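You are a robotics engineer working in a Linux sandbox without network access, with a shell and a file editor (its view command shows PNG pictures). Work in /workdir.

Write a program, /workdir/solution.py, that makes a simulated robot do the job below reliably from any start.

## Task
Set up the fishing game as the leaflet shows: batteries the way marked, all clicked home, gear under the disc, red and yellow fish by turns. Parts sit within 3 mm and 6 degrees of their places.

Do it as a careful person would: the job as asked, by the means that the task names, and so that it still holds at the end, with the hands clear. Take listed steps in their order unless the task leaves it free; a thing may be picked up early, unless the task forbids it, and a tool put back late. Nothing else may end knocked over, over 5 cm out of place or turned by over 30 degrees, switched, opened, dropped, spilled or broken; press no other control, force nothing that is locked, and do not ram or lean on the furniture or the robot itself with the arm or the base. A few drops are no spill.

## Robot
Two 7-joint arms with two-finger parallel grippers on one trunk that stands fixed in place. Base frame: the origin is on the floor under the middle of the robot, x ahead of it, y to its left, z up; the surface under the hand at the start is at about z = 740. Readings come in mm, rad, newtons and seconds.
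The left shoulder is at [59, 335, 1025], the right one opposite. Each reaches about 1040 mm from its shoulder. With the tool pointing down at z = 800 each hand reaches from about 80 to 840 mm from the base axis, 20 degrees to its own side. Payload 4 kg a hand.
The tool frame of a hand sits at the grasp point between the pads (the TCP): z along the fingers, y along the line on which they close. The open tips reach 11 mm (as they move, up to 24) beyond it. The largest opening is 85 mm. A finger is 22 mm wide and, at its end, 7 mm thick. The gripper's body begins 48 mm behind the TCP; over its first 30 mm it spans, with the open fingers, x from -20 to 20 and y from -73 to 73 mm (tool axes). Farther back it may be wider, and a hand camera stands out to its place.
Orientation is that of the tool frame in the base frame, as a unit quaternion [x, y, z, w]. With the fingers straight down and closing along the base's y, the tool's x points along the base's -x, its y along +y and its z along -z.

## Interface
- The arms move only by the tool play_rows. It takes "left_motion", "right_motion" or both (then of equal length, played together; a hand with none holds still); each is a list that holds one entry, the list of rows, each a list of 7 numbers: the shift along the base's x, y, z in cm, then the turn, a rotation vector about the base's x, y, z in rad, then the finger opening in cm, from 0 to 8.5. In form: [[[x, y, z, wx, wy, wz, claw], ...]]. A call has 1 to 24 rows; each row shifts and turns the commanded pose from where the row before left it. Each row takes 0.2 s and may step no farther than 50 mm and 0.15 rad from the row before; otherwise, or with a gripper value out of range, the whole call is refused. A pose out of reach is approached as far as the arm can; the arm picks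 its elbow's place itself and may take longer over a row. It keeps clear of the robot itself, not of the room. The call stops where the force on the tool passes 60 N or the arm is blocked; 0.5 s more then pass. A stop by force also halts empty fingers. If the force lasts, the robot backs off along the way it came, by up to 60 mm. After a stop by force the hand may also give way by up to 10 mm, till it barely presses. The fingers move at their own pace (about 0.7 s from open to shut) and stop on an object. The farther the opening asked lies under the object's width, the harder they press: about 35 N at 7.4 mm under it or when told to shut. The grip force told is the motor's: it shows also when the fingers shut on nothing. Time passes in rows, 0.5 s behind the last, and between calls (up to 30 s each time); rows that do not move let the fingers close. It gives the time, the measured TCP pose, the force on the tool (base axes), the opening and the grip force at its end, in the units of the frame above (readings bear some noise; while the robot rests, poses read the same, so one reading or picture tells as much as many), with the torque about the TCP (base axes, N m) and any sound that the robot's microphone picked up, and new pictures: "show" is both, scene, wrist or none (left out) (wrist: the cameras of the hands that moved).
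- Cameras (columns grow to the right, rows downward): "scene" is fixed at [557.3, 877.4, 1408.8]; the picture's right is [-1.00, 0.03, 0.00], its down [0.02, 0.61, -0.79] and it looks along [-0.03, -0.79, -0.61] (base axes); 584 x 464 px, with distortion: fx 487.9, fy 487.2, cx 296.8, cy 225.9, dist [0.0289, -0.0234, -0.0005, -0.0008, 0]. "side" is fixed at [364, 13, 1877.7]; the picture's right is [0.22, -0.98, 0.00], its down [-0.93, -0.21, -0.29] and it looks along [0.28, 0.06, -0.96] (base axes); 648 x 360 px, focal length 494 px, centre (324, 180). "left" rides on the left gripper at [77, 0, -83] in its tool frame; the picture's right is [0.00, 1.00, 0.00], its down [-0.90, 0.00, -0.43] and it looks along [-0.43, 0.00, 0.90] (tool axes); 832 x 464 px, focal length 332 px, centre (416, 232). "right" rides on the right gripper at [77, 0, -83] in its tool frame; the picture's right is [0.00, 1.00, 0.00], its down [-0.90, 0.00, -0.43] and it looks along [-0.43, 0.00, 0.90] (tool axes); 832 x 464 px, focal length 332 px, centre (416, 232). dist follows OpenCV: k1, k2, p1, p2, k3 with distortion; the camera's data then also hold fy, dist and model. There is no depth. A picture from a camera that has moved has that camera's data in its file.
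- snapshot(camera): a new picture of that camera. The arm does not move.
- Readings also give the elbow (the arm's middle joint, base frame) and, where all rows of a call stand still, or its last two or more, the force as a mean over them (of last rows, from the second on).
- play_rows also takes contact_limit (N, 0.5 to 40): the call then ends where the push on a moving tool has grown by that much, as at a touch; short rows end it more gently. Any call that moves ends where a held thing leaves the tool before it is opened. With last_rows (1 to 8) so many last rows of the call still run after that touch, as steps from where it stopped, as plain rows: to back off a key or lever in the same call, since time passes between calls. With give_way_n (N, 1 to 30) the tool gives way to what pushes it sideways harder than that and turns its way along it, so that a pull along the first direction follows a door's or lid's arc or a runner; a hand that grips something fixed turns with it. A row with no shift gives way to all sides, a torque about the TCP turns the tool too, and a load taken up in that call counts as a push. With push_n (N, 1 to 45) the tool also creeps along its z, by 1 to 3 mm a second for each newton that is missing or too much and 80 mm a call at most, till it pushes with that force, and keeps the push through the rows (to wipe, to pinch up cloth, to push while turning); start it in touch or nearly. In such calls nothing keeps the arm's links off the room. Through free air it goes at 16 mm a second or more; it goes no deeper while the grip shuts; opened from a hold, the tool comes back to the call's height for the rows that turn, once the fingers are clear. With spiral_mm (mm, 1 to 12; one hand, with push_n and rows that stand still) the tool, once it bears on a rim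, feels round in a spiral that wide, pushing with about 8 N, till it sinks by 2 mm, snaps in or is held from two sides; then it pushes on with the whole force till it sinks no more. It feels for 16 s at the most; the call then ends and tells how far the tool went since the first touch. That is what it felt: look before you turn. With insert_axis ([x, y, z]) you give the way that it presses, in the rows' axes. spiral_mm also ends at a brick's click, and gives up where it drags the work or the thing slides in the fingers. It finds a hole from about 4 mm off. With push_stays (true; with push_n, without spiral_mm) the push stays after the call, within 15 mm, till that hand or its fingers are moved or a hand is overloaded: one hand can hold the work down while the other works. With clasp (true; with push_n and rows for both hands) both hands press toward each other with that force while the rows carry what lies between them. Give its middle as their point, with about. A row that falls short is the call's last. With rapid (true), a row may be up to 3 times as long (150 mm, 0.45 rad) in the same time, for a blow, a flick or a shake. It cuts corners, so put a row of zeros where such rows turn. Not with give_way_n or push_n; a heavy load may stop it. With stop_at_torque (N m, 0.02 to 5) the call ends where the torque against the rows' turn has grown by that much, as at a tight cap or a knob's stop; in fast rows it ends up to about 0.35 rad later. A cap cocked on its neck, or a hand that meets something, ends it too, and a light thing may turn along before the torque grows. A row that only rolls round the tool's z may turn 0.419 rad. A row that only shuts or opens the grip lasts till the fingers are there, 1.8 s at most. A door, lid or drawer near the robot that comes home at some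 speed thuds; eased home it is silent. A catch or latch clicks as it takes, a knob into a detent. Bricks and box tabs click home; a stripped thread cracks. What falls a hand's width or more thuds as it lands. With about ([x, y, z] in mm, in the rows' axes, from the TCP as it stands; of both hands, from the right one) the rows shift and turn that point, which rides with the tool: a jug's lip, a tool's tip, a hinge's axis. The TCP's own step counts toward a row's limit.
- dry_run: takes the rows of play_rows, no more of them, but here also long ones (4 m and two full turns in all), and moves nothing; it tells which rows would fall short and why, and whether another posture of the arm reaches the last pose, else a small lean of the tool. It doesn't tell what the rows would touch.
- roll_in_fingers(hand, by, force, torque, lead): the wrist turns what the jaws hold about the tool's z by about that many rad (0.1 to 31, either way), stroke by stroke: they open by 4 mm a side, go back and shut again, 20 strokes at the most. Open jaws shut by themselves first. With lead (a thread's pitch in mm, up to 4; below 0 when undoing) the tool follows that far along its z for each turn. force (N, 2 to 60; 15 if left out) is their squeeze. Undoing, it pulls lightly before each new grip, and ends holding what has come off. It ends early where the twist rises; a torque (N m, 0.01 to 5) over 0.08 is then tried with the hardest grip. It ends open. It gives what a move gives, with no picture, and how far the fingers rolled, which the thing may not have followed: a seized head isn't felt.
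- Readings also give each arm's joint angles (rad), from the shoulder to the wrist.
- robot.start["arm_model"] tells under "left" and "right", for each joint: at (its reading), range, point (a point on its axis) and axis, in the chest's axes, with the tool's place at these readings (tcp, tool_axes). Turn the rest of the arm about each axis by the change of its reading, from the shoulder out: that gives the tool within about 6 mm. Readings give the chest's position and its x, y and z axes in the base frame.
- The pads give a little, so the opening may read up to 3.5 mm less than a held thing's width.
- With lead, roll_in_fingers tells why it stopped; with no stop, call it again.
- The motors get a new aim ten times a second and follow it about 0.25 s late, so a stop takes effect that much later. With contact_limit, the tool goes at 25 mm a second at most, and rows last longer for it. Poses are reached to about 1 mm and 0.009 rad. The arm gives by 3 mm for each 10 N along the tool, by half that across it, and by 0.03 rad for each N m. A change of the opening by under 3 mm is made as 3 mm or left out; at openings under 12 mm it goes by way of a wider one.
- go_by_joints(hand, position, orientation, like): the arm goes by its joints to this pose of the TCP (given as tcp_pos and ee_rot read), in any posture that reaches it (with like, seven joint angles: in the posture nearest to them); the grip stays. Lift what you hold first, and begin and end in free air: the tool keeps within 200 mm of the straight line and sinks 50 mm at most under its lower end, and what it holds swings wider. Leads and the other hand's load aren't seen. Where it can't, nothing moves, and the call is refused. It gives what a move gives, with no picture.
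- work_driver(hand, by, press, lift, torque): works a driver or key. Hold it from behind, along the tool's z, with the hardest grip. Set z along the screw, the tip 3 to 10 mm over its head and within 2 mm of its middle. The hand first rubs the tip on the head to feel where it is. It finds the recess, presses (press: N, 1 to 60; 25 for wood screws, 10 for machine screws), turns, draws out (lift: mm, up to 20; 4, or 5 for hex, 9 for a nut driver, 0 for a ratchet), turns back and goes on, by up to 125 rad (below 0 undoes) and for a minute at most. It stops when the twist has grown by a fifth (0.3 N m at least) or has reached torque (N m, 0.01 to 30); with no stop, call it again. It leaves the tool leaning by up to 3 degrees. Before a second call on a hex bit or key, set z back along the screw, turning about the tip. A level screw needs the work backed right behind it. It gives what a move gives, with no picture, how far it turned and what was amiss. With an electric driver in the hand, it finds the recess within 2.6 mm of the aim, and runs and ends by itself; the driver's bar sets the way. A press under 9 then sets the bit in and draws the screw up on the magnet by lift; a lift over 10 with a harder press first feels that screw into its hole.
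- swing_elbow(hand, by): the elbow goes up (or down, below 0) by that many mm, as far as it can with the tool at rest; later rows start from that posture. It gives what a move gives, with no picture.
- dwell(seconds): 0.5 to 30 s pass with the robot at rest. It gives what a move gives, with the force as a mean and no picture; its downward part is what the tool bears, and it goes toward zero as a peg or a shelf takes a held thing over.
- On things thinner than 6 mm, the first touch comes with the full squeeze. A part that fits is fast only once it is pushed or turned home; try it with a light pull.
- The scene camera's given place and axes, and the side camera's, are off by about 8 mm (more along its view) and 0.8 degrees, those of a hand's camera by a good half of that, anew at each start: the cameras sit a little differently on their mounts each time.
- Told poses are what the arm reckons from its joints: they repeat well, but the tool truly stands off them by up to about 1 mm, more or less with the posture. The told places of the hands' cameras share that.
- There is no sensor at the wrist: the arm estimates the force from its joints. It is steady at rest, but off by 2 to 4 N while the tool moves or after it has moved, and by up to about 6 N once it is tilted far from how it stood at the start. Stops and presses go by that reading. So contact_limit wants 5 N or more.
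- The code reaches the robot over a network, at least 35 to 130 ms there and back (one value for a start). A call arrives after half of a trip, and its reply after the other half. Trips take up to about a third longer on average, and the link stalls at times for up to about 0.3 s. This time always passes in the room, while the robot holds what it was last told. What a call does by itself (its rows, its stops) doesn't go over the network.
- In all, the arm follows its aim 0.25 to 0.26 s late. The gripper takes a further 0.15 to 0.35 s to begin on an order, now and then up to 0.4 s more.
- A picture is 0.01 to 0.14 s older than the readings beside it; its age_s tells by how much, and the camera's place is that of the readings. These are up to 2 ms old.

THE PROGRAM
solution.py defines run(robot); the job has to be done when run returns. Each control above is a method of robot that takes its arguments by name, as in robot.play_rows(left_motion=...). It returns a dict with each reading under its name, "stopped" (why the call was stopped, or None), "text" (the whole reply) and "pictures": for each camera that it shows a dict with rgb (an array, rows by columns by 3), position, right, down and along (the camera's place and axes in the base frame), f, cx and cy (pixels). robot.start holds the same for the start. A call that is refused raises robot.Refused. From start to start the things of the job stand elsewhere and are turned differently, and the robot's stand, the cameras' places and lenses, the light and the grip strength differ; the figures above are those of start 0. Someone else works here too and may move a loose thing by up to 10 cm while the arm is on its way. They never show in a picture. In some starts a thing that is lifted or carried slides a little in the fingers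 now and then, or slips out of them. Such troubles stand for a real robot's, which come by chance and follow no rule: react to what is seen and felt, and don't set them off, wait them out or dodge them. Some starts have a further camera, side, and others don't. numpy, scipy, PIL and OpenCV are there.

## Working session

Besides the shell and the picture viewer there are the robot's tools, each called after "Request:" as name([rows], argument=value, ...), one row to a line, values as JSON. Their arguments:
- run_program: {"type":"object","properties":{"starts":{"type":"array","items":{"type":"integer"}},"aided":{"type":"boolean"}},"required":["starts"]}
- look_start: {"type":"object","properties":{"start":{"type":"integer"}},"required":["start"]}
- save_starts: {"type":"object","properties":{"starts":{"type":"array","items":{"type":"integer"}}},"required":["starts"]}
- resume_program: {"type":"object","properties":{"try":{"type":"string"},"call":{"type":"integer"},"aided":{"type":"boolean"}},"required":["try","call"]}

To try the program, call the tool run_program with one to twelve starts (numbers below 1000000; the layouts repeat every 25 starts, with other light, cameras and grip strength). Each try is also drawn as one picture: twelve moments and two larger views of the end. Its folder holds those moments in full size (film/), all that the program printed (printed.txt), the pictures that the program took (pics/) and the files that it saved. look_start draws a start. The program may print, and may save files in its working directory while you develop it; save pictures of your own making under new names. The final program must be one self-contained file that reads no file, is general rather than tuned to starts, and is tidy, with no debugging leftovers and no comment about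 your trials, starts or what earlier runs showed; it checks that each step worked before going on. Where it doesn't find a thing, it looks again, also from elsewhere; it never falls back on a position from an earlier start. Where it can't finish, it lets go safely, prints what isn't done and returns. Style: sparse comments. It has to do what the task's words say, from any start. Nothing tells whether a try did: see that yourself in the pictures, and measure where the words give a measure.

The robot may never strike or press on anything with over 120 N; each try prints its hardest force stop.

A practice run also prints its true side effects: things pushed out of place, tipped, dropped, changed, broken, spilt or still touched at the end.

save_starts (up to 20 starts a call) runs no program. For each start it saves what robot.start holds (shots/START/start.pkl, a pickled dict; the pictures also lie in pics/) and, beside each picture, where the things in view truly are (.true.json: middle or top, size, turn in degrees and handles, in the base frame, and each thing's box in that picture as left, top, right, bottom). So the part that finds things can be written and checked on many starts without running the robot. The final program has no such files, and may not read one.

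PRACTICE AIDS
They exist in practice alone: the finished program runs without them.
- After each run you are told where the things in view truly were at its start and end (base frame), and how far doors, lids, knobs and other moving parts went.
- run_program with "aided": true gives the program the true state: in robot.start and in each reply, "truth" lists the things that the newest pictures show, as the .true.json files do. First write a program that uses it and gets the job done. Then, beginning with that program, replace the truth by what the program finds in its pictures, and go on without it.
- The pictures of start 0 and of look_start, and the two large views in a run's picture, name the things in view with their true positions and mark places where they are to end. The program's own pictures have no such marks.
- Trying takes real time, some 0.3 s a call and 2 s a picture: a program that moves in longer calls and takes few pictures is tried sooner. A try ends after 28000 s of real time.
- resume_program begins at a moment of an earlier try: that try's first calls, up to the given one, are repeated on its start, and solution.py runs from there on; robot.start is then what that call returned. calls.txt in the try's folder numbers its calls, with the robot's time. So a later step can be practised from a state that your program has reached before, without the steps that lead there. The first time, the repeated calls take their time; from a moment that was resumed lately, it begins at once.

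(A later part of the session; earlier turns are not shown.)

```bash
cd /workdir && cat dev/see.py dev/off.py | head -120; grep -n "TRUE" dev/debug.py
```

```text
# see.py run scale crop|- mode(o=overlay,t=tones,r=raw) idx...   (run may be repeated as run:idx)
exec(open('dev/off.py').read())
run,sc,crop,mode=sys.argv[1],float(sys.argv[2]),sys.argv[3],sys.argv[4];crop=[0,0,832,464] if crop=='-' else list(map(int,crop.split(',')))
ims=[];L=load(run)
for a in sys.argv[5:]:
    if ':' in a: run,a=a.split(':');L=load(run)
    i=int(a);v=vw(L,i)
    for m in mode:
        if m=='o':
            im=overlay(v,[([p for p in BYNAME[n].pieces],P) for n,P in v.l.get('things',[]) if n!='leaflet' and apply(inverse(v.pose),P[:3,3])[2]>20 and abs(v.project(P[:3,3])-CENTRE).max()<900],sc)
        else: im=cv2.resize(tone_im(v) if m=='t' else v.raw[...,::-1],None,fx=sc,fy=sc,interpolation=cv2.INTER_AREA if sc<1 else cv2.INTER_CUBIC)
        x0,y0,x1,y1=[int(c*sc) for c in crop];im=im[y0:y1,x0:x1].copy();cv2.putText(im,f"{run[4:]} {i}",(5,15),0,.5,(0,0,255),1);ims.append(im)
sheet(ims)
import sys,pickle,glob,time
sys.path.insert(0,'.')
for f in sorted(glob.glob('src/*.py')): exec(compile(open(f).read(),f,'exec'))
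np.set_printoptions(precision=2,suppress=True,linewidth=200)
PAL=np.array([[90,90,90],[40,90,150],[255,255,255],[0,0,0],[0,0,255],[200,100,255],[0,230,255],[0,200,0],[200,200,0],[255,60,0],[128,0,128],[160,160,160]],np.uint8)
def load(run):
    return pickle.load(open(f'runs/{run}/log.pkl','rb'))
def mk(l,cams):
    rgb=cv2.imdecode(l['png'],1);v=View(cams[l['arm']],rgb,l['tool'],l['w']);v.raw=rgb;v.l=l;return v
NAMES={'fishing game base':BASE,'drive gear':GEAR,'pond disc':DISC,'red toy fish':RED_FISH,'yellow toy fish':YELLOW_FISH,'toy fishing rod':ROD,'round battery':BATTERY,'battery cover':COVER,'hub cap':CAP,'parts holder':HOLDER}
def true_pose(t):
    k=NAMES[t['name']];P=flat(*t['centre'][:2],t['foot_top_z'][0],t['yaw'])
    if k is BASE: P=P@flat(-42,0,0)
    if k is ROD: P=P@flat(0,2.5,0)
    if k is BATTERY: P=flat(*t['centre'],t['yaw'])@frame((-1,0,0),ON_SIDE)
    return k,P
def overlay(v,items,sc=2,crop=None,reach=3):
    im=cv2.resize(v.raw,None,fx=sc,fy=sc,interpolation=cv2.INTER_CUBIC)[...,::-1].copy()
    for pieces,pose,*c in items:
        clear=c[0] if c else v.clear
        for p,t in pieces:
            if t==ANY: cv2.polylines(im,[cv2.convexHull(np.round(np.clip((v.project(apply(pose,p))+.5)*sc-.5,-9000,9000)).astype(np.int32))],True,(255,0,255),1)
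        for uv,col in((v.outline(pieces,pose,clear)[1],(0,255,0)),(v.edges(pieces,pose,clear,reach)[1],(255,255,255))):
            for p in np.round((uv+.5)*sc-.5).astype(int):
                if 0<=p[0]<im.shape[1] and 0<=p[1]<im.shape[0]: im[p[1],p[0]]=col
    if crop is not None: im=cv2.getRectSubPix(im,(int(crop[2]*sc),int(crop[3]*sc)),(float(crop[0]*sc),float(crop[1]*sc)))
    return im
def sheet(ims,c=None,out='tmp/a.png'):
    h,w=max(i.shape[0] for i in ims),max(i.shape[1] for i in ims);c=c or max(1,min(len(ims),1750//w))
    ims=[cv2.copyMakeBorder(i,0,h-i.shape[0],0,w-i.shape[1],0) for i in ims]
    while len(ims)%c: ims.append(ims[0]*0)
    cv2.imwrite(out,np.vstack([np.hstack(ims[i:i+c]) for i in range(0,len(ims),c)]))
def cams_for(s):
    cams={}
    for n,(m,g) in pickle.load(open('tmp/cams.pkl','rb'))[s].items(): cams[n]=Camera();cams[n].mount=m
    return cams
def err(th,truth):
    c=[true_pose(t)[1] for t in truth if NAMES.get(t['name']) is th.kind]
    if not c: return None
    P=min(c,key=lambda P:norm(apply(P,th.kind.middle)-th.middle))
    return th.middle-apply(P,th.kind.middle),angle_between(P[:3,2],th.pose[:3,2]),wrap(angle_about(P[:3,0],th.pose[:3,0],P[:3,2]),th.kind.period)
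BYNAME={k.name:k for k in KINDS+[BASE,LEAFLET]}
def vw(L,i):
    l=L[i];m=next(x for x in L if x['arm']==l['arm'] and 'mount' in x);c=Camera();c.mount,c.gain=l.get('mount',m['mount']),m['gain']
    return mk(l,{l['arm']:c})
def tone_im(v):
    im=np.full(SHAPE+(3,),90,np.uint8)
    for b in range(9): im[v.tones>>b&1>0]=PAL[b+1]
    im[(v.tones&RED>0)&(v.tones&PINK>0)]=(255,0,255);im[~v.clear]//=2;return im
def scene_of(l):
    sc=Scene();base=dict(l['things'])['base'];sc.base.pose=base;sc.things.append(sc.base)
    for n,P in sorted(l['things'],key=lambda x:x[0]!='disc'):
        if n=='base': continue
        th=Thing(BYNAME[n],P);sc.things.append(th);q=apply(inverse(base),th.middle)
        if th.kind.grips and -80<q[0]<175 and abs(q[1])<85 and 20<q[2]<(95 if n in('rod','hub cap') else 60):
            th.attach(sc.of(DISC)[0] if 'fish' in n else sc.base);sc.seated.append(th)
    return sc
16:        t = min(c, key=lambda t: norm(t['centre'] - th.middle)); return f"TRUE d{th.middle - t['centre']} yaw {t['yaw']} tilt {t['tilt']}"
91:            true_up(s, disc); abs(a) > 1 and P(' TRUED', round(a, 1))
```

```bash
cd /workdir && export OMP_NUM_THREADS=1 && python3 dev/see.py 040_start821 1.0 - o 115 116 117 128 && cat src/30_vision.py
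```

```text
# ---------------------------------------------------------------- pictures

FOCAL, CENTRE, SHAPE = 331.5, np.array([415.5, 231.5]), (464, 832)
TABLE_COLOUR = 0.55 * np.array([1.14, 1, 0.76], np.float32)


def sample(image, uv):
    spots = uv.reshape(len(uv), -1, 2).astype(np.float32)
    return cv2.remap(image, spots, None, cv2.INTER_LINEAR).reshape(uv.shape[:-1] + image.shape[2:])


def grown(mask, pixels):
    return cv2.dilate(np.uint8(mask > 0), np.ones((2 * pixels + 1,) * 2, np.uint8)) > 0


def fill(canvas, uv, value):
    hull = cv2.convexHull(np.round(16 * np.clip(uv, -9000, 9000)).astype(np.int32))
    cv2.fillConvexPoly(canvas, hull, int(value), shift=4)


def balanced(rgb):
    """Evens out the drift of the table's tint across a picture, and the picture's brightness."""
    shade = np.log(cv2.resize(rgb, None, fx=1 / 8, fy=1 / 8, interpolation=cv2.INTER_AREA) / TABLE_COLOUR)
    tint = shade - shade[..., 1:2]
    table = (shade[..., 1] > -0.9) & (abs(tint @ (1, 0, 0.3)) < 0.05) & (abs(tint[..., 2] + 0.02) < 0.11)
    mean = cv2.GaussianBlur(np.dstack([tint * table[..., None], table]), (0, 0), 7)
    level = shade[..., 1][table].sum() / (table.sum() + 300)
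    return rgb * cv2.resize(np.exp(-mean[..., :3] / (mean[..., 3:] + 0.05) - float(level)), SHAPE[::-1])


class Camera:
    def __init__(self):
        self.mount = frame((76.9, 0, -83), turn(-25.49 * Y) @ turn(90 * Z))
        self.gain, self.calibrated = None, False


class View:
    """A hand camera's picture. What is derived from it is kept for the latest few only."""

    def __init__(self, camera, raw, tool, width):
        self.camera, self.raw, self.tool, self.width = camera, raw, tool, width
        self.clear = ~grown(self.paint([(points, ANY) for points in fingers(width) + [PALM]], tool), 2)
        if camera.gain is None:
            uv = self.project(box(280, 800, -550, 450, TABLE, TABLE, 10))
            colours = sample(raw + np.float32(0.5), uv[sample(self.clear.astype(np.float32), uv) == 1])
            tints = np.log(colours / colours[:, 1:2])
            typical = colours[norm(tints - np.median(tints, 0)) < 0.12]
            camera.gain = TABLE_COLOUR / typical.mean(0)

    @property
    @lru_cache(3)
    def depth(self):
        """Depth pictures by thing."""
        return {}

    @property
    @lru_cache(4)
    def rgb(self):
        return balanced((self.raw + np.float32(0.5)) * self.camera.gain)

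    @property
    @lru_cache(8)
    def tones(self):
        hue, vivid, value = cv2.split(cv2.cvtColor(cv2.GaussianBlur(self.rgb, (0, 0), 0.7), cv2.COLOR_RGB2HSV))
        hue, bright = (hue + 90) % 360 - 90, value > 0.6

        def band(low, high, least):
            return (hue > low) & (hue <= high) & (vivid > least)
        rules = {RED: band(-3, 18, 0.55), PINK: band(-40, 0, 0.3) | band(0, 10, 0.3) & (vivid < 0.6),
                 YELLOW: band(38, 68, 0.63) | band(50, 68, 0.42) | (band(40, 68, 0.52) | band(45, 68, 0.4)) & bright,
                 GREEN: band(68, 150, 0.33), TEAL: band(150, 201, 0.2), BLUE: band(201, 245, 0.33),
                 BLACK: (value < 0.5) & (vivid < np.interp(value, (0.2, 0.3, 0.4), (0.42, 0.33, 0.24))),
                 PALE: (value > 0.25) & (vivid < 0.24), WOOD: band(18, 35, 0.39)}
        return sum(np.uint16(tone) * rule for tone, rule in rules.items())

    @property
    def pose(self):
        return self.tool @ self.camera.mount

    def project(self, points, pose=None):
        seen = apply(inverse(self.pose if pose is None else pose), points)
        return seen[..., :2] / np.maximum(seen[..., 2:], 5) * FOCAL + CENTRE

    def rays(self, uv):
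        rays = (np.asarray(uv) - CENTRE) / FOCAL @ self.pose[:3, :2].T + self.pose[:3, 2]
        return rays / norm(rays)[..., None]

    def ground(self, uv, z):
        """Where the rays of these pixels meet the height z."""
        rays = self.rays(uv)
        return self.pose[:3, 3] + rays * (z - self.pose[2, 3]) / np.minimum(rays[..., 2:], -0.01)

    def paint(self, pieces, pose, corner=(0, 0), scale=1, shape=SHAPE):
        canvas = np.zeros(shape, np.uint16)
        from_below = (self.pose[:3, 3] - pose[:3, 3]) @ pose[:3, 2] < 0
        for points, tone in pieces[::-1 if from_below else 1]:
            fill(canvas, (self.project(apply(pose, points)) - corner) * scale, tone)
        return canvas

    def depths(self, points):
        """A coarse depth picture of the points."""
        depth = np.full(np.floor_divide(SHAPE, 4), 9999, np.float32)
        cells = (self.project(points) // 4).astype(int)[:, ::-1]
        inside = ((cells >= 0) & (cells < depth.shape)).all(1)
        np.minimum.at(depth, tuple(cells[inside].T), norm(points[inside] - self.pose[:3, 3]).astype(np.float32))
        return cv2.erode(depth, np.ones((3, 3), np.uint8))

    def grain(self):
        """The direction of the picture's edges as a doubled angle, so that their brighter side does not count."""
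        shade = np.log(cv2.GaussianBlur(self.rgb, (0, 0), 0.8) + 0.06)
        squares = (cv2.Sobel(shade, -1, 1, 0) + 1j * cv2.Sobel(shade, -1, 0, 1)) ** 2
        grain = self.clear * squares.sum(2) / (abs(squares).sum(2) + 0.5)
        return np.dstack([grain.real, grain.imag])

    def outline(self, pieces, pose, clear):
        """Points of the pieces that lie on a visible edge, with their pixels, normals and tones."""
        found = []
        for points, tone in pieces:
            if tone == ANY:
                continue
            uv = self.project(apply(pose, points))
            order = cv2.convexHull(uv.astype(np.float32), returnPoints=False)[:, 0]
            order = np.r_[order, order[0]]
            sides = np.diff(uv[order], axis=0)
            lengths = np.r_[0, np.cumsum(norm(sides))]
            along = np.arange(1, lengths[-1], np.clip(lengths[-1] / 150, 1.5, 20))
            side = sides[np.searchsorted(lengths, along) - 1]
            spots = np.column_stack([np.interp(along, lengths, values) for values in points[order].T])
            found.append(np.c_[spots, side[:, ::-1] * (1, -1) / norm(side)[:, None], np.full(len(side), tone)])
        points, normals, tones = np.split(np.vstack(found), [3, 5], axis=1)
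        uv = self.project(apply(pose, points))
        across = np.round(uv[:, None] + normals[:, None] * np.array([-1.5, 2, 4])[:, None])
        same = sample(self.paint(pieces, pose), across) == tones
        keep = (same == (True, False, False)).all(1) & sample(clear.astype(np.uint8), across).all(1)
        return points[keep], uv[keep], normals[keep], tones[keep].astype(int)

    def edges(self, pieces, pose, clear, reach):
        """The outline's points that have an edge within reach, those edges, and their share."""
        points, uv, normals, tones = self.outline(pieces, pose, clear)
        if not len(points):
            return points, uv, normals, 0

        def across(steps):
            return uv[:, None] + normals[:, None] * steps[:, None]
        steps = np.arange(-reach - 3, reach + 3.1, 0.5)
        shades = np.log(sample(self.rgb, across(steps)) + 0.06)
        own = np.where(tones == HOLE, -4 * shades.mean(2), sample(self.tones, np.round(across(steps))) & tones > 0)
        drop = cv2.filter2D(own, -1, -np.sign(np.arange(-6.0, 7))[None] / 6)
        drop /= np.maximum(drop.max(1, keepdims=True), 1)
        sharp = norm(cv2.filter2D(shades, -1, np.array([[-1, -2, -2, 0, 2, 2, 1]]) / 5))
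        hidden = cv2.dilate(1 - sample(clear.astype(np.uint8), np.round(across(steps))), np.ones((1, 9), np.uint8))
        peaks = (sharp == cv2.dilate(sharp, np.ones((1, 7), np.uint8))) & (hidden == 0)
        scores = (peaks * np.minimum(sharp / 0.15, 1) * (0.4 + 0.6 * drop))[:, 6:-6]
        rows, shifts = np.arange(len(uv)), np.mgrid[-reach:reach + 1, -reach:reach + 1].reshape(2, -1)
        moves = normals @ shifts[:, norm(shifts.T) <= reach]
        support = cv2.GaussianBlur(scores, (9, 1), 1.6)[rows[:, None], np.round(2 * (moves + reach)).astype(int)]
        agreed = moves[:, np.argmax(support.sum(0) * (1 - abs(moves).max(0) / (5 * reach))), None]
        best = np.argmax(scores ** 2 / (1 + ((steps[6:-6] - agreed) / (0.2 * reach + 0.5)) ** 2), 1)
        found = scores[rows, best] > 0.25
        before, at, after = (sharp[rows, best + k] for k in (5, 6, 7))
        uv = uv + normals * (steps[6 + best] + (after - before) / (8 * at - 4 * (after + before) + 1e-6))[:, None]
        return points[found], uv[found], normals[found], np.clip(2 * scores[rows, best] - 0.5, 0, 1).mean()


def fit(sights, poses_for, spread, reaches, start=0):
    """The changes, each within about its spread, that lay outlines on the pictures' edges.

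    Sights are (view, pieces, clear pixels, weight); poses_for(changes) gives a pose for each.
    """
    spread = np.asarray(spread, float)
    change = np.zeros(len(spread)) + start
    for reach in reaches:
        edges = [view.edges(pieces, pose, clear, reach)
                 for (view, pieces, clear, _), pose in zip(sights, poses_for(change))]
        trust = np.concatenate([np.full(len(found[0]), 75 * sight[3] / max(len(found[0]), 30))
                                for sight, found in zip(sights, edges)])

        def gaps(trial):
            return np.concatenate([((sight[0].project(apply(pose, points)) - uv) * normals).sum(1)
                                   for sight, pose, (points, uv, normals, _) in zip(sights, poses_for(trial), edges)])
        gap = gaps(change)
        slopes = np.column_stack([(gaps(change + step) - gap) / 0.01 for step in 0.01 * np.eye(len(spread))])
        step = np.zeros(len(spread))
        for softness in (2, 3, 5, 5):
            weighted = slopes.T * trust / (1 + ((gap + slopes @ step) * softness / reach) ** 2)
            step = -np.linalg.solve(weighted @ slopes + np.diag(spread ** -2), weighted @ gap + change / spread ** 2)
        change += step
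    return change


def slid(kind, hold, before, now):
    """The pose in the hand of a part that had the pose hold in an earlier picture."""
    pose, old, new = before.tool @ hold, before.grain(), now.grain()
    rows, columns = np.nonzero(grown(before.paint(kind.pieces, pose), 2) & (norm(old) > 0.3))
    ranges = before.depths(apply(pose, kind.skin))[rows // 4, columns // 4]
    keep = np.flatnonzero(ranges < 9999)[::len(rows) // 800 + 1]
    if len(keep) < 30:
        return hold
    points = before.pose[:3, 3] + before.rays(np.c_[columns, rows][keep]) * ranges[keep, None]
    points, old = apply(inverse(pose), points), old[rows[keep], columns[keep]]

    def scored(down, drop, tilt):
        moved = nudged(hold, np.r_[drop * down, tilt * Y], (tip_reach(now.width) - 6) * Z)
        there = sample(new, now.project(apply(now.tool @ moved, points)))
        match = (old * there).sum() / np.sqrt((old ** 2).sum() * (there ** 2).sum() + 1)
        return match - 0.06 * bool(drop) - 0.11 * bool(tilt), moved
    downs = [unit(-view.tool[2, :3] * (1, 0, 1)) for view in (before, now)]
    return max((scored(down, drop, tilt) for down in downs
                for drop in spaced(-6, 15, 0.5) for tilt in spaced(-12, 12, 1)), key=first)[1]


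def likeness(view, kind, pose, tones, clear, slack=0.0):
    """How well the picture shows the kind within slack mm of the pose: the match, the part in sight, the pose."""
    middle = apply(pose, kind.middle)
    uv = view.project(apply(pose, kind.hull))
    low, high = np.maximum(uv.min(0), -300), np.minimum(uv.max(0), np.add(SHAPE[::-1], 300))
    if (high - low < 4).any():
        return 0, 0, pose
    scale = min(1, (120 if kind.radius > 45 else 40) / np.sqrt(np.prod(high - low)))
    play = int(np.ceil(slack * scale * FOCAL / norm(middle - view.pose[:3, 3])))
    rim = 10 if kind.radius > 100 else 3
    corner, size = np.floor(low) - rim / scale, ((high - low) * scale).astype(int) + 2 * rim + 2
    model = view.paint(kind.pieces, pose, corner, scale, size[::-1])
    shrink = np.c_[scale * np.eye(2), play - scale * corner]
    tones, clear = (cv2.warpAffine(image.astype(np.uint16), shrink, size + 2 * play, flags=cv2.INTER_NEAREST)
                    for image in (tones, clear))

    def overlap(image, stencil):
        return cv2.matchTemplate((image * clear).astype(np.float32), stencil.astype(np.float32), cv2.TM_CCORR)
    own = {tone for _, tone in kind.pieces if tone < HOLE}
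    body = (model > 0) & (model < HOLE)
    in_sight = overlap(1, body)
    spill = overlap(tones & int(np.bitwise_or.reduce([*own])) > 0, grown(model, rim) & (model == 0))
    hits = sum(overlap(tones & tone > 0, model == tone) for tone in own)
    match = hits / (np.maximum(in_sight, 0.3 * body.sum()) + spill + 1)
    row, column = np.unravel_index(match.argmax(), match.shape)
    place = view.ground(view.project(middle) + (np.array([column, row]) - play) / scale, middle[2])
    return match[row, column], in_sight[row, column] / (body.sum() + 1), shifted(pose, place - middle)
```

View /workdir/tmp/a.png

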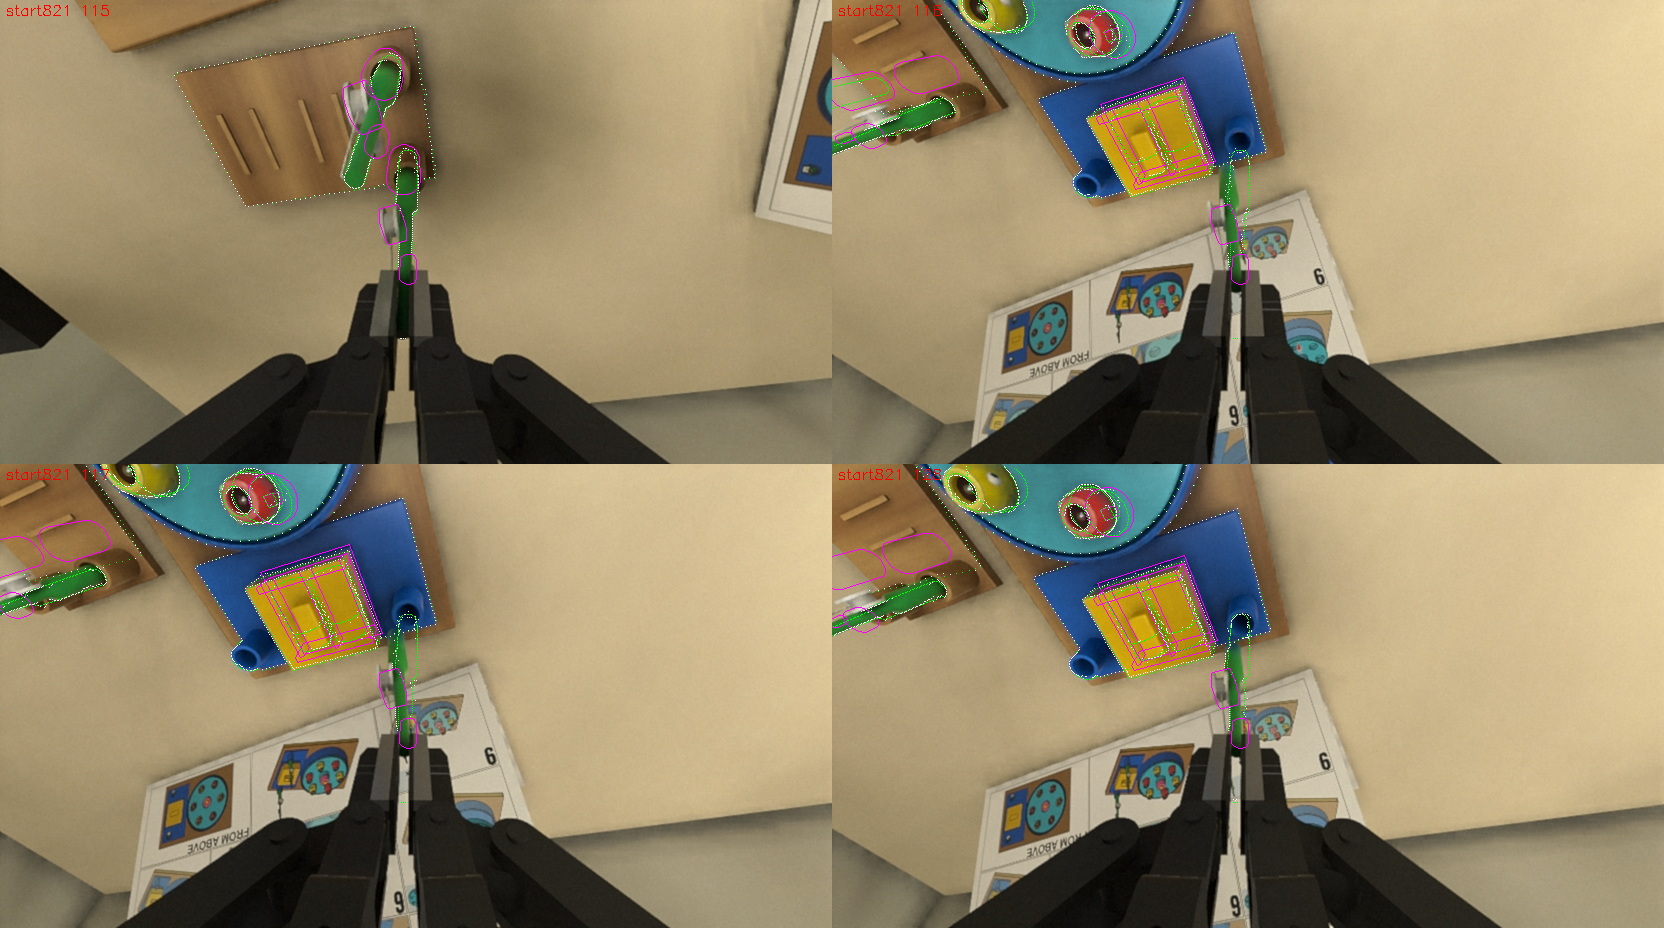

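```bash
cd /workdir && export OMP_NUM_THREADS=1 && cat dev/debug.py | cut -c1-260 && sed -n 336,342p runs/040_start821/calls.txt | cut -c1-400
```

```text
import pickle, time, traceback
_run = run
def run(robot):
    np.set_printoptions(precision=1, suppress=True, linewidth=250)
    if not all(n in robot.start.get('pictures', {}) for n in ('left', 'right')):
        robot.start = {**robot.start, **robot.play_rows(show='wrist', **{n + '_motion': [[[0] * 6 + [7]] * 4] for n in ('left', 'right')})}
    LOG = []; out = open('out.txt', 'w'); S = dict(t=0, job=None, truth=None); CALLS = []
    NAMES = {'fishing game base': BASE, 'drive gear': GEAR, 'pond disc': DISC, 'red toy fish': RED_FISH, 'yellow toy fish': YELLOW_FISH, 'toy fishing rod': ROD, 'round battery': BATTERY, 'battery cover': COVER, 'hub cap': CAP, 'parts holder': HOLDER}
    def P(*a): print(f"{S['t']:.0f}s p{len(LOG) - 1} c{len(CALLS)}", *a, file=out, flush=True)
    def pp(T): return f"{T[:3, 3]} yaw {wrap(heading(T[:3, 1]) - 90):.0f} tilt {angle_between(T[:3, 2], Z * np.sign(T[2, 2] + .3)):.0f}"
    def tr(th):
        c = [t for t in S['truth'] or [] if NAMES.get(t['name']) is th.kind]
        if not c: return ''
        t = min(c, key=lambda t: norm(t['centre'] - th.middle)); return f"TRUE d{th.middle - t['centre']} yaw {t['yaw']} tilt {t['tilt']}"
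    def pack(r):
        d = {k: v for k, v in r.items() if k not in ('pictures', 'arm_model')}
        d['text'] = '\n'.join(l for l in r.get('text', '').split('\n') if 'heard' in l or 'reach' in l)
        d['pictures'] = {}
        for n in ('left', 'right'):
            if n in r.get('pictures', {}):
                d['pictures'][n] = len(LOG); S['truth'] = r.get('truth')
                LOG.append(dict(tag=f"{r['time_s']:.0f}s", arm=n, png=cv2.imencode('.png', r['pictures'][n]['rgb'])[1], tool=frame(r[n + '_tcp_pos'], Rotation.from_quat(r[n + '_ee_rot']).as_matrix()), w=r[n + '_width'], truth=r.get('truth')))
        return d
    class R:
        start = robot.start; Refused = robot.Refused
        def __getattr__(s, name):
            def f(**k):
                job = S['job']; key = job and job.arm.name + '_motion'
                if name == 'play_rows' and job and job.scene.held and S.get('drop') is not None and 'contact_limit' not in k:
                    rows = k[key][0]; n = S['drop']; S['drop'] -= len(rows)
                    if n < len(rows):
                        S['drop'] = None
                        wide = min(job.arm.width / 10 + 2.2, 8.5)
                        rows = rows[:n] + [x[:6] + [wide] for x in (rows[n:n + 4] + [[0] * 7] * 6)[:6]]
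                        if len(rows) > 24: robot.play_rows(**{key: [rows[:-24]]})
                        robot.play_rows(**{key: [rows[-24:]]}); P('INJECT', job.scene.held.kind.name)
                        r = robot.play_rows(**{key: [[[0] * 6 + [job.arm.opening / 10]] * 4]}); r['stopped'] = 'injected'; S['t'] = r['time_s']
                        CALLS.extend([(name, k, pack(r))] * (2 + (len(rows) > 24))); return r
                r = getattr(robot, name)(**k); S['t'] = r['time_s']; CALLS.append((name, k, pack(r)))
                if name == 'go_by_joints': P('   ' + name, np.degrees(r[k['hand'] + '_joint angles']).round())
                if CALLS[-1][2]['text'] and name != 'swing_elbow': P('   TEXT', CALLS[-1][2]['text'][:260])
                if r['stopped'] and 'as was asked' not in r['stopped']: P('   STOP', r['stopped'][:200])
                return r
            return f
    START = pack(robot.start)
    def hook(cls, name, after):
        f = getattr(cls, name)
        def g(s, *a, **k):
            t = time.process_time()
            try: r = f(s, *a, **k)
            except Trouble as e:
                if not hasattr(e, 'told'): e.told = 1; P('TROUBLE in', name, e, pp(S['job'].arm.pose), 'w', S['job'].arm.width)
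                raise
            after(s, r, time.process_time() - t, *a); return r
        setattr(cls, name, g)
    hook(Planner, 'choose', lambda s, r, t, *a: P('  plan', a[1].kind.name, f'{r.cost:.1f} ({t:.1f}s)', *([r.arm.name, 'w', r.width, pp(r.thing.pose @ inverse(r.hold)), '->', 'seat' if r.seat.carrier else 'TABLE', pp(r.goal @ inverse(r.hold)), '| thing', pp(r.
    hook(Job, 'take', lambda s, r, t, *a: P(' took w', s.arm.width))
    hook(Job, 'see_held', lambda s, r, t, *a: P('   held', *(['SLID', apply(s.scene.held.place, s.scene.held.kind.middle) - apply(s.first_hold[0], s.scene.held.kind.middle), turn_of(s.scene.held.place[:3, :3] @ s.first_hold[0][:3, :3].T)[1].round()] if not np.
    hook(Job, 'line_up', lambda s, r, t, *a: P('  lined', f'{r.cost:.1f}', np.round(getattr(s.scene.base, 'match', 0), 2).tolist(), pp(s.scene.base.pose), tr(s.scene.base)))
    hook(Job, 'put', lambda s, r, t, *a: P(' put', a[0].thing.kind.name, f"short {getattr(s, 'short', 0):.1f}", tr(a[0].thing)))
    hook(Job, 'press', lambda s, r, t, *a: P(' press', r, f"short {getattr(s, 'short', 0):.1f}", tr(a[0].part)))
    hook(Job, 'send_home', lambda s, r, t, *a: a[0].kind is GEAR and P(' TEETH', r, round(tooth_offset(s.view, a[0].pose), 1)))
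    hook(Job, 'in_place', lambda s, r, t, *a: P(' in_place', r, a[0].kind.name, s.off))
    hook(Job, 'calibrate_arm', lambda s, r, t, *a: P('calibrated', s.arm.name, s.arm.camera.mount[:3, 3]))
    hook(Planner, 'dragging', lambda s, r, t, *a: P('  DRAG', f'({t:.0f}s)', r[0].name, pp(r[1]), r[2]))
    hook(Scene, 'hunt', lambda s, r, t, *a: P('  HUNT', a[0].name, a[1].round(), f'({t:.0f}s)', *[f"{getattr(x, 'match', '')} askew {x.askew} {pp(x.pose)} {tr(x)}" for x in s.of(a[0]) if x not in a[3]]))
    for n in ('approach', 'fill', 'recover'): hook(Job, n, lambda *a: None)
    hook(Job, 'fit_part', lambda s, r, t, *a: P('DONE', a[0].kind.name, f'cpu {t:.0f}'))
    rng = np.random.default_rng(int(1000 * sum(robot.start['left_tcp_pos']) + robot.start['pictures']['left']['rgb'].sum()))
    init, line_up = Job.__init__, Job.line_up
    def inited(s, r): init(s, r); S['job'] = s
    def lined(s, plan):
        if plan.seat.carrier and not hasattr(plan.seat, 'tried'):
            plan.seat.tried = 1
            if rng.random() < DROPS.get(plan.seat.kind.name, DROPS.get('*', 0)): S['drop'] = int(rng.uniform(0, len(s.arm.path([plan.goal @ inverse(plan.hold)], 29)) + 4))
        try:
            plan = line_up(s, plan)
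            if DROPS.get('twist') and plan.seat.carrier and plan.seat.kind is GEAR and not S.get('twisted'):
                S['twisted'] = 1; plan.goal = plan.goal @ flat(0, 0, 0, 6.5 * rng.choice([-1, 1])); P('INJECT twist')
            if DROPS.get('spin') and plan.seat.carrier and plan.seat.kind is DISC:
                a = rng.uniform(3, 9) * rng.choice([-1, 1]); plan.goal = plan.goal @ flat(0, 0, 0, a); P('INJECT spin', a)
            return plan
        finally: S['drop'] = None
    Job.__init__, Job.line_up = inited, lined
    true_up = Job.true_up
    def trued(s, disc):
        S['trued'] = S.get('trued', 0) + 1; a = heading(disc.place[:, 0])
        if S['trued'] > S.setdefault('skip', rng.choice([0, 6]) if DROPS.get('spin') else 0):
            true_up(s, disc); abs(a) > 1 and P(' TRUED', round(a, 1))
    Job.true_up = trued
    fit_part = Job.fit_part
    def fitted(s, seat):
        if hasattr(seat, 'gave_up'): raise Missing('gave up')
        try: fit_part(s, seat)
        except Missing as e:
            if not DROPS or seat.kind is DISC: raise
            seat.gave_up = 1; P('TROUBLE GAVE UP', e); s.stand_clear()
    Job.fit_part = fitted
    assemble = Job.assemble
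    def assembled(s):
        try: assemble(s)
        except (Missing, Trouble): raise
        except Exception: P(traceback.format_exc()); print('CRASH', traceback.format_exc()[-300:]); raise
    Job.assemble = assembled
    if 'state' in DROPS:
        def surveyed(s):
            mounts, things = DROPS['state']; kinds = {k.name: k for k in KINDS + [LEAFLET]}
            for arm in s.arms:
                arm.camera.mount, arm.camera.gain = np.array(mounts[arm.name][0]), np.float32(mounts[arm.name][1]); arm.camera.calibrated = True
            s.arm = min(s.arms, key=lambda arm: arm.pose[2, 3]); sc = s.scene
            sc.base.pose, sc.base.doubted = np.array(dict(things)['base']), False
            sc.things = [sc.base] + [Thing(kinds[n], np.array(p)) for n, p in things if n != 'base']
        Job.survey = surveyed
    lay_out = Job.lay_out
    def laid(s):
        if DROPS.get('pre'): Job.read_mark = lambda s, y: 0
        lay_out(s); del s.seats[DROPS.get('until', 99):]
        for seat in s.seats[:DROPS.get('pre', 0)]:
            seat.carrier = seat.carrier or s.scene.of(DISC)[0]
            s.scene.things = [t for t in s.scene.things if t.carrier or not (t.kind.grips and norm(t.middle - apply(seat.pose, seat.kind.middle)) < 30)]
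            t = Thing(seat.kind, seat.pose); s.scene.things.append(t); s.enter(seat, t); t.place = seat.place; seat.home = True
    Job.lay_out = laid
    notice = Scene.notice
    def noticed(s, view):
        before = list(s.things); notice(s, view)
        m = [f"-{t.kind.name}{t.middle.round()}" for t in before if t not in s.things and t.view] + [f"+{t.kind.name}{t.middle.round()}t{angle_between(t.pose[:3, 2], Z):.0f}" for t in s.things if t not in before and t.view]
        if m: P('   scene', *m)
        for l in LOG:
            if np.allclose(l['tool'], view.tool) and 'things' not in l: l['things'] = [(t.kind.name, t.pose) for t in s.things]; l['mount'] = view.camera.mount; l['gain'] = view.camera.gain
    Scene.notice = noticed
    try: _run(R())
    except Exception: P(traceback.format_exc()); print('CRASH', traceback.format_exc()[-300:])
    finally:
        P('END', __import__('resource').getrusage(0).ru_maxrss // 1000, 'MB'); pickle.dump(LOG, open('log.pkl', 'wb')); pickle.dump((START, CALLS), open('calls.pkl', 'wb'))
336 758.7 s play_rows
337 759.9 s play_rows
338 761.9 s play_rows
339 766.5 s play_rows
340 768.8 s play_rows
341 770.5 s play_rows
342 772.9 s play_rows
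```

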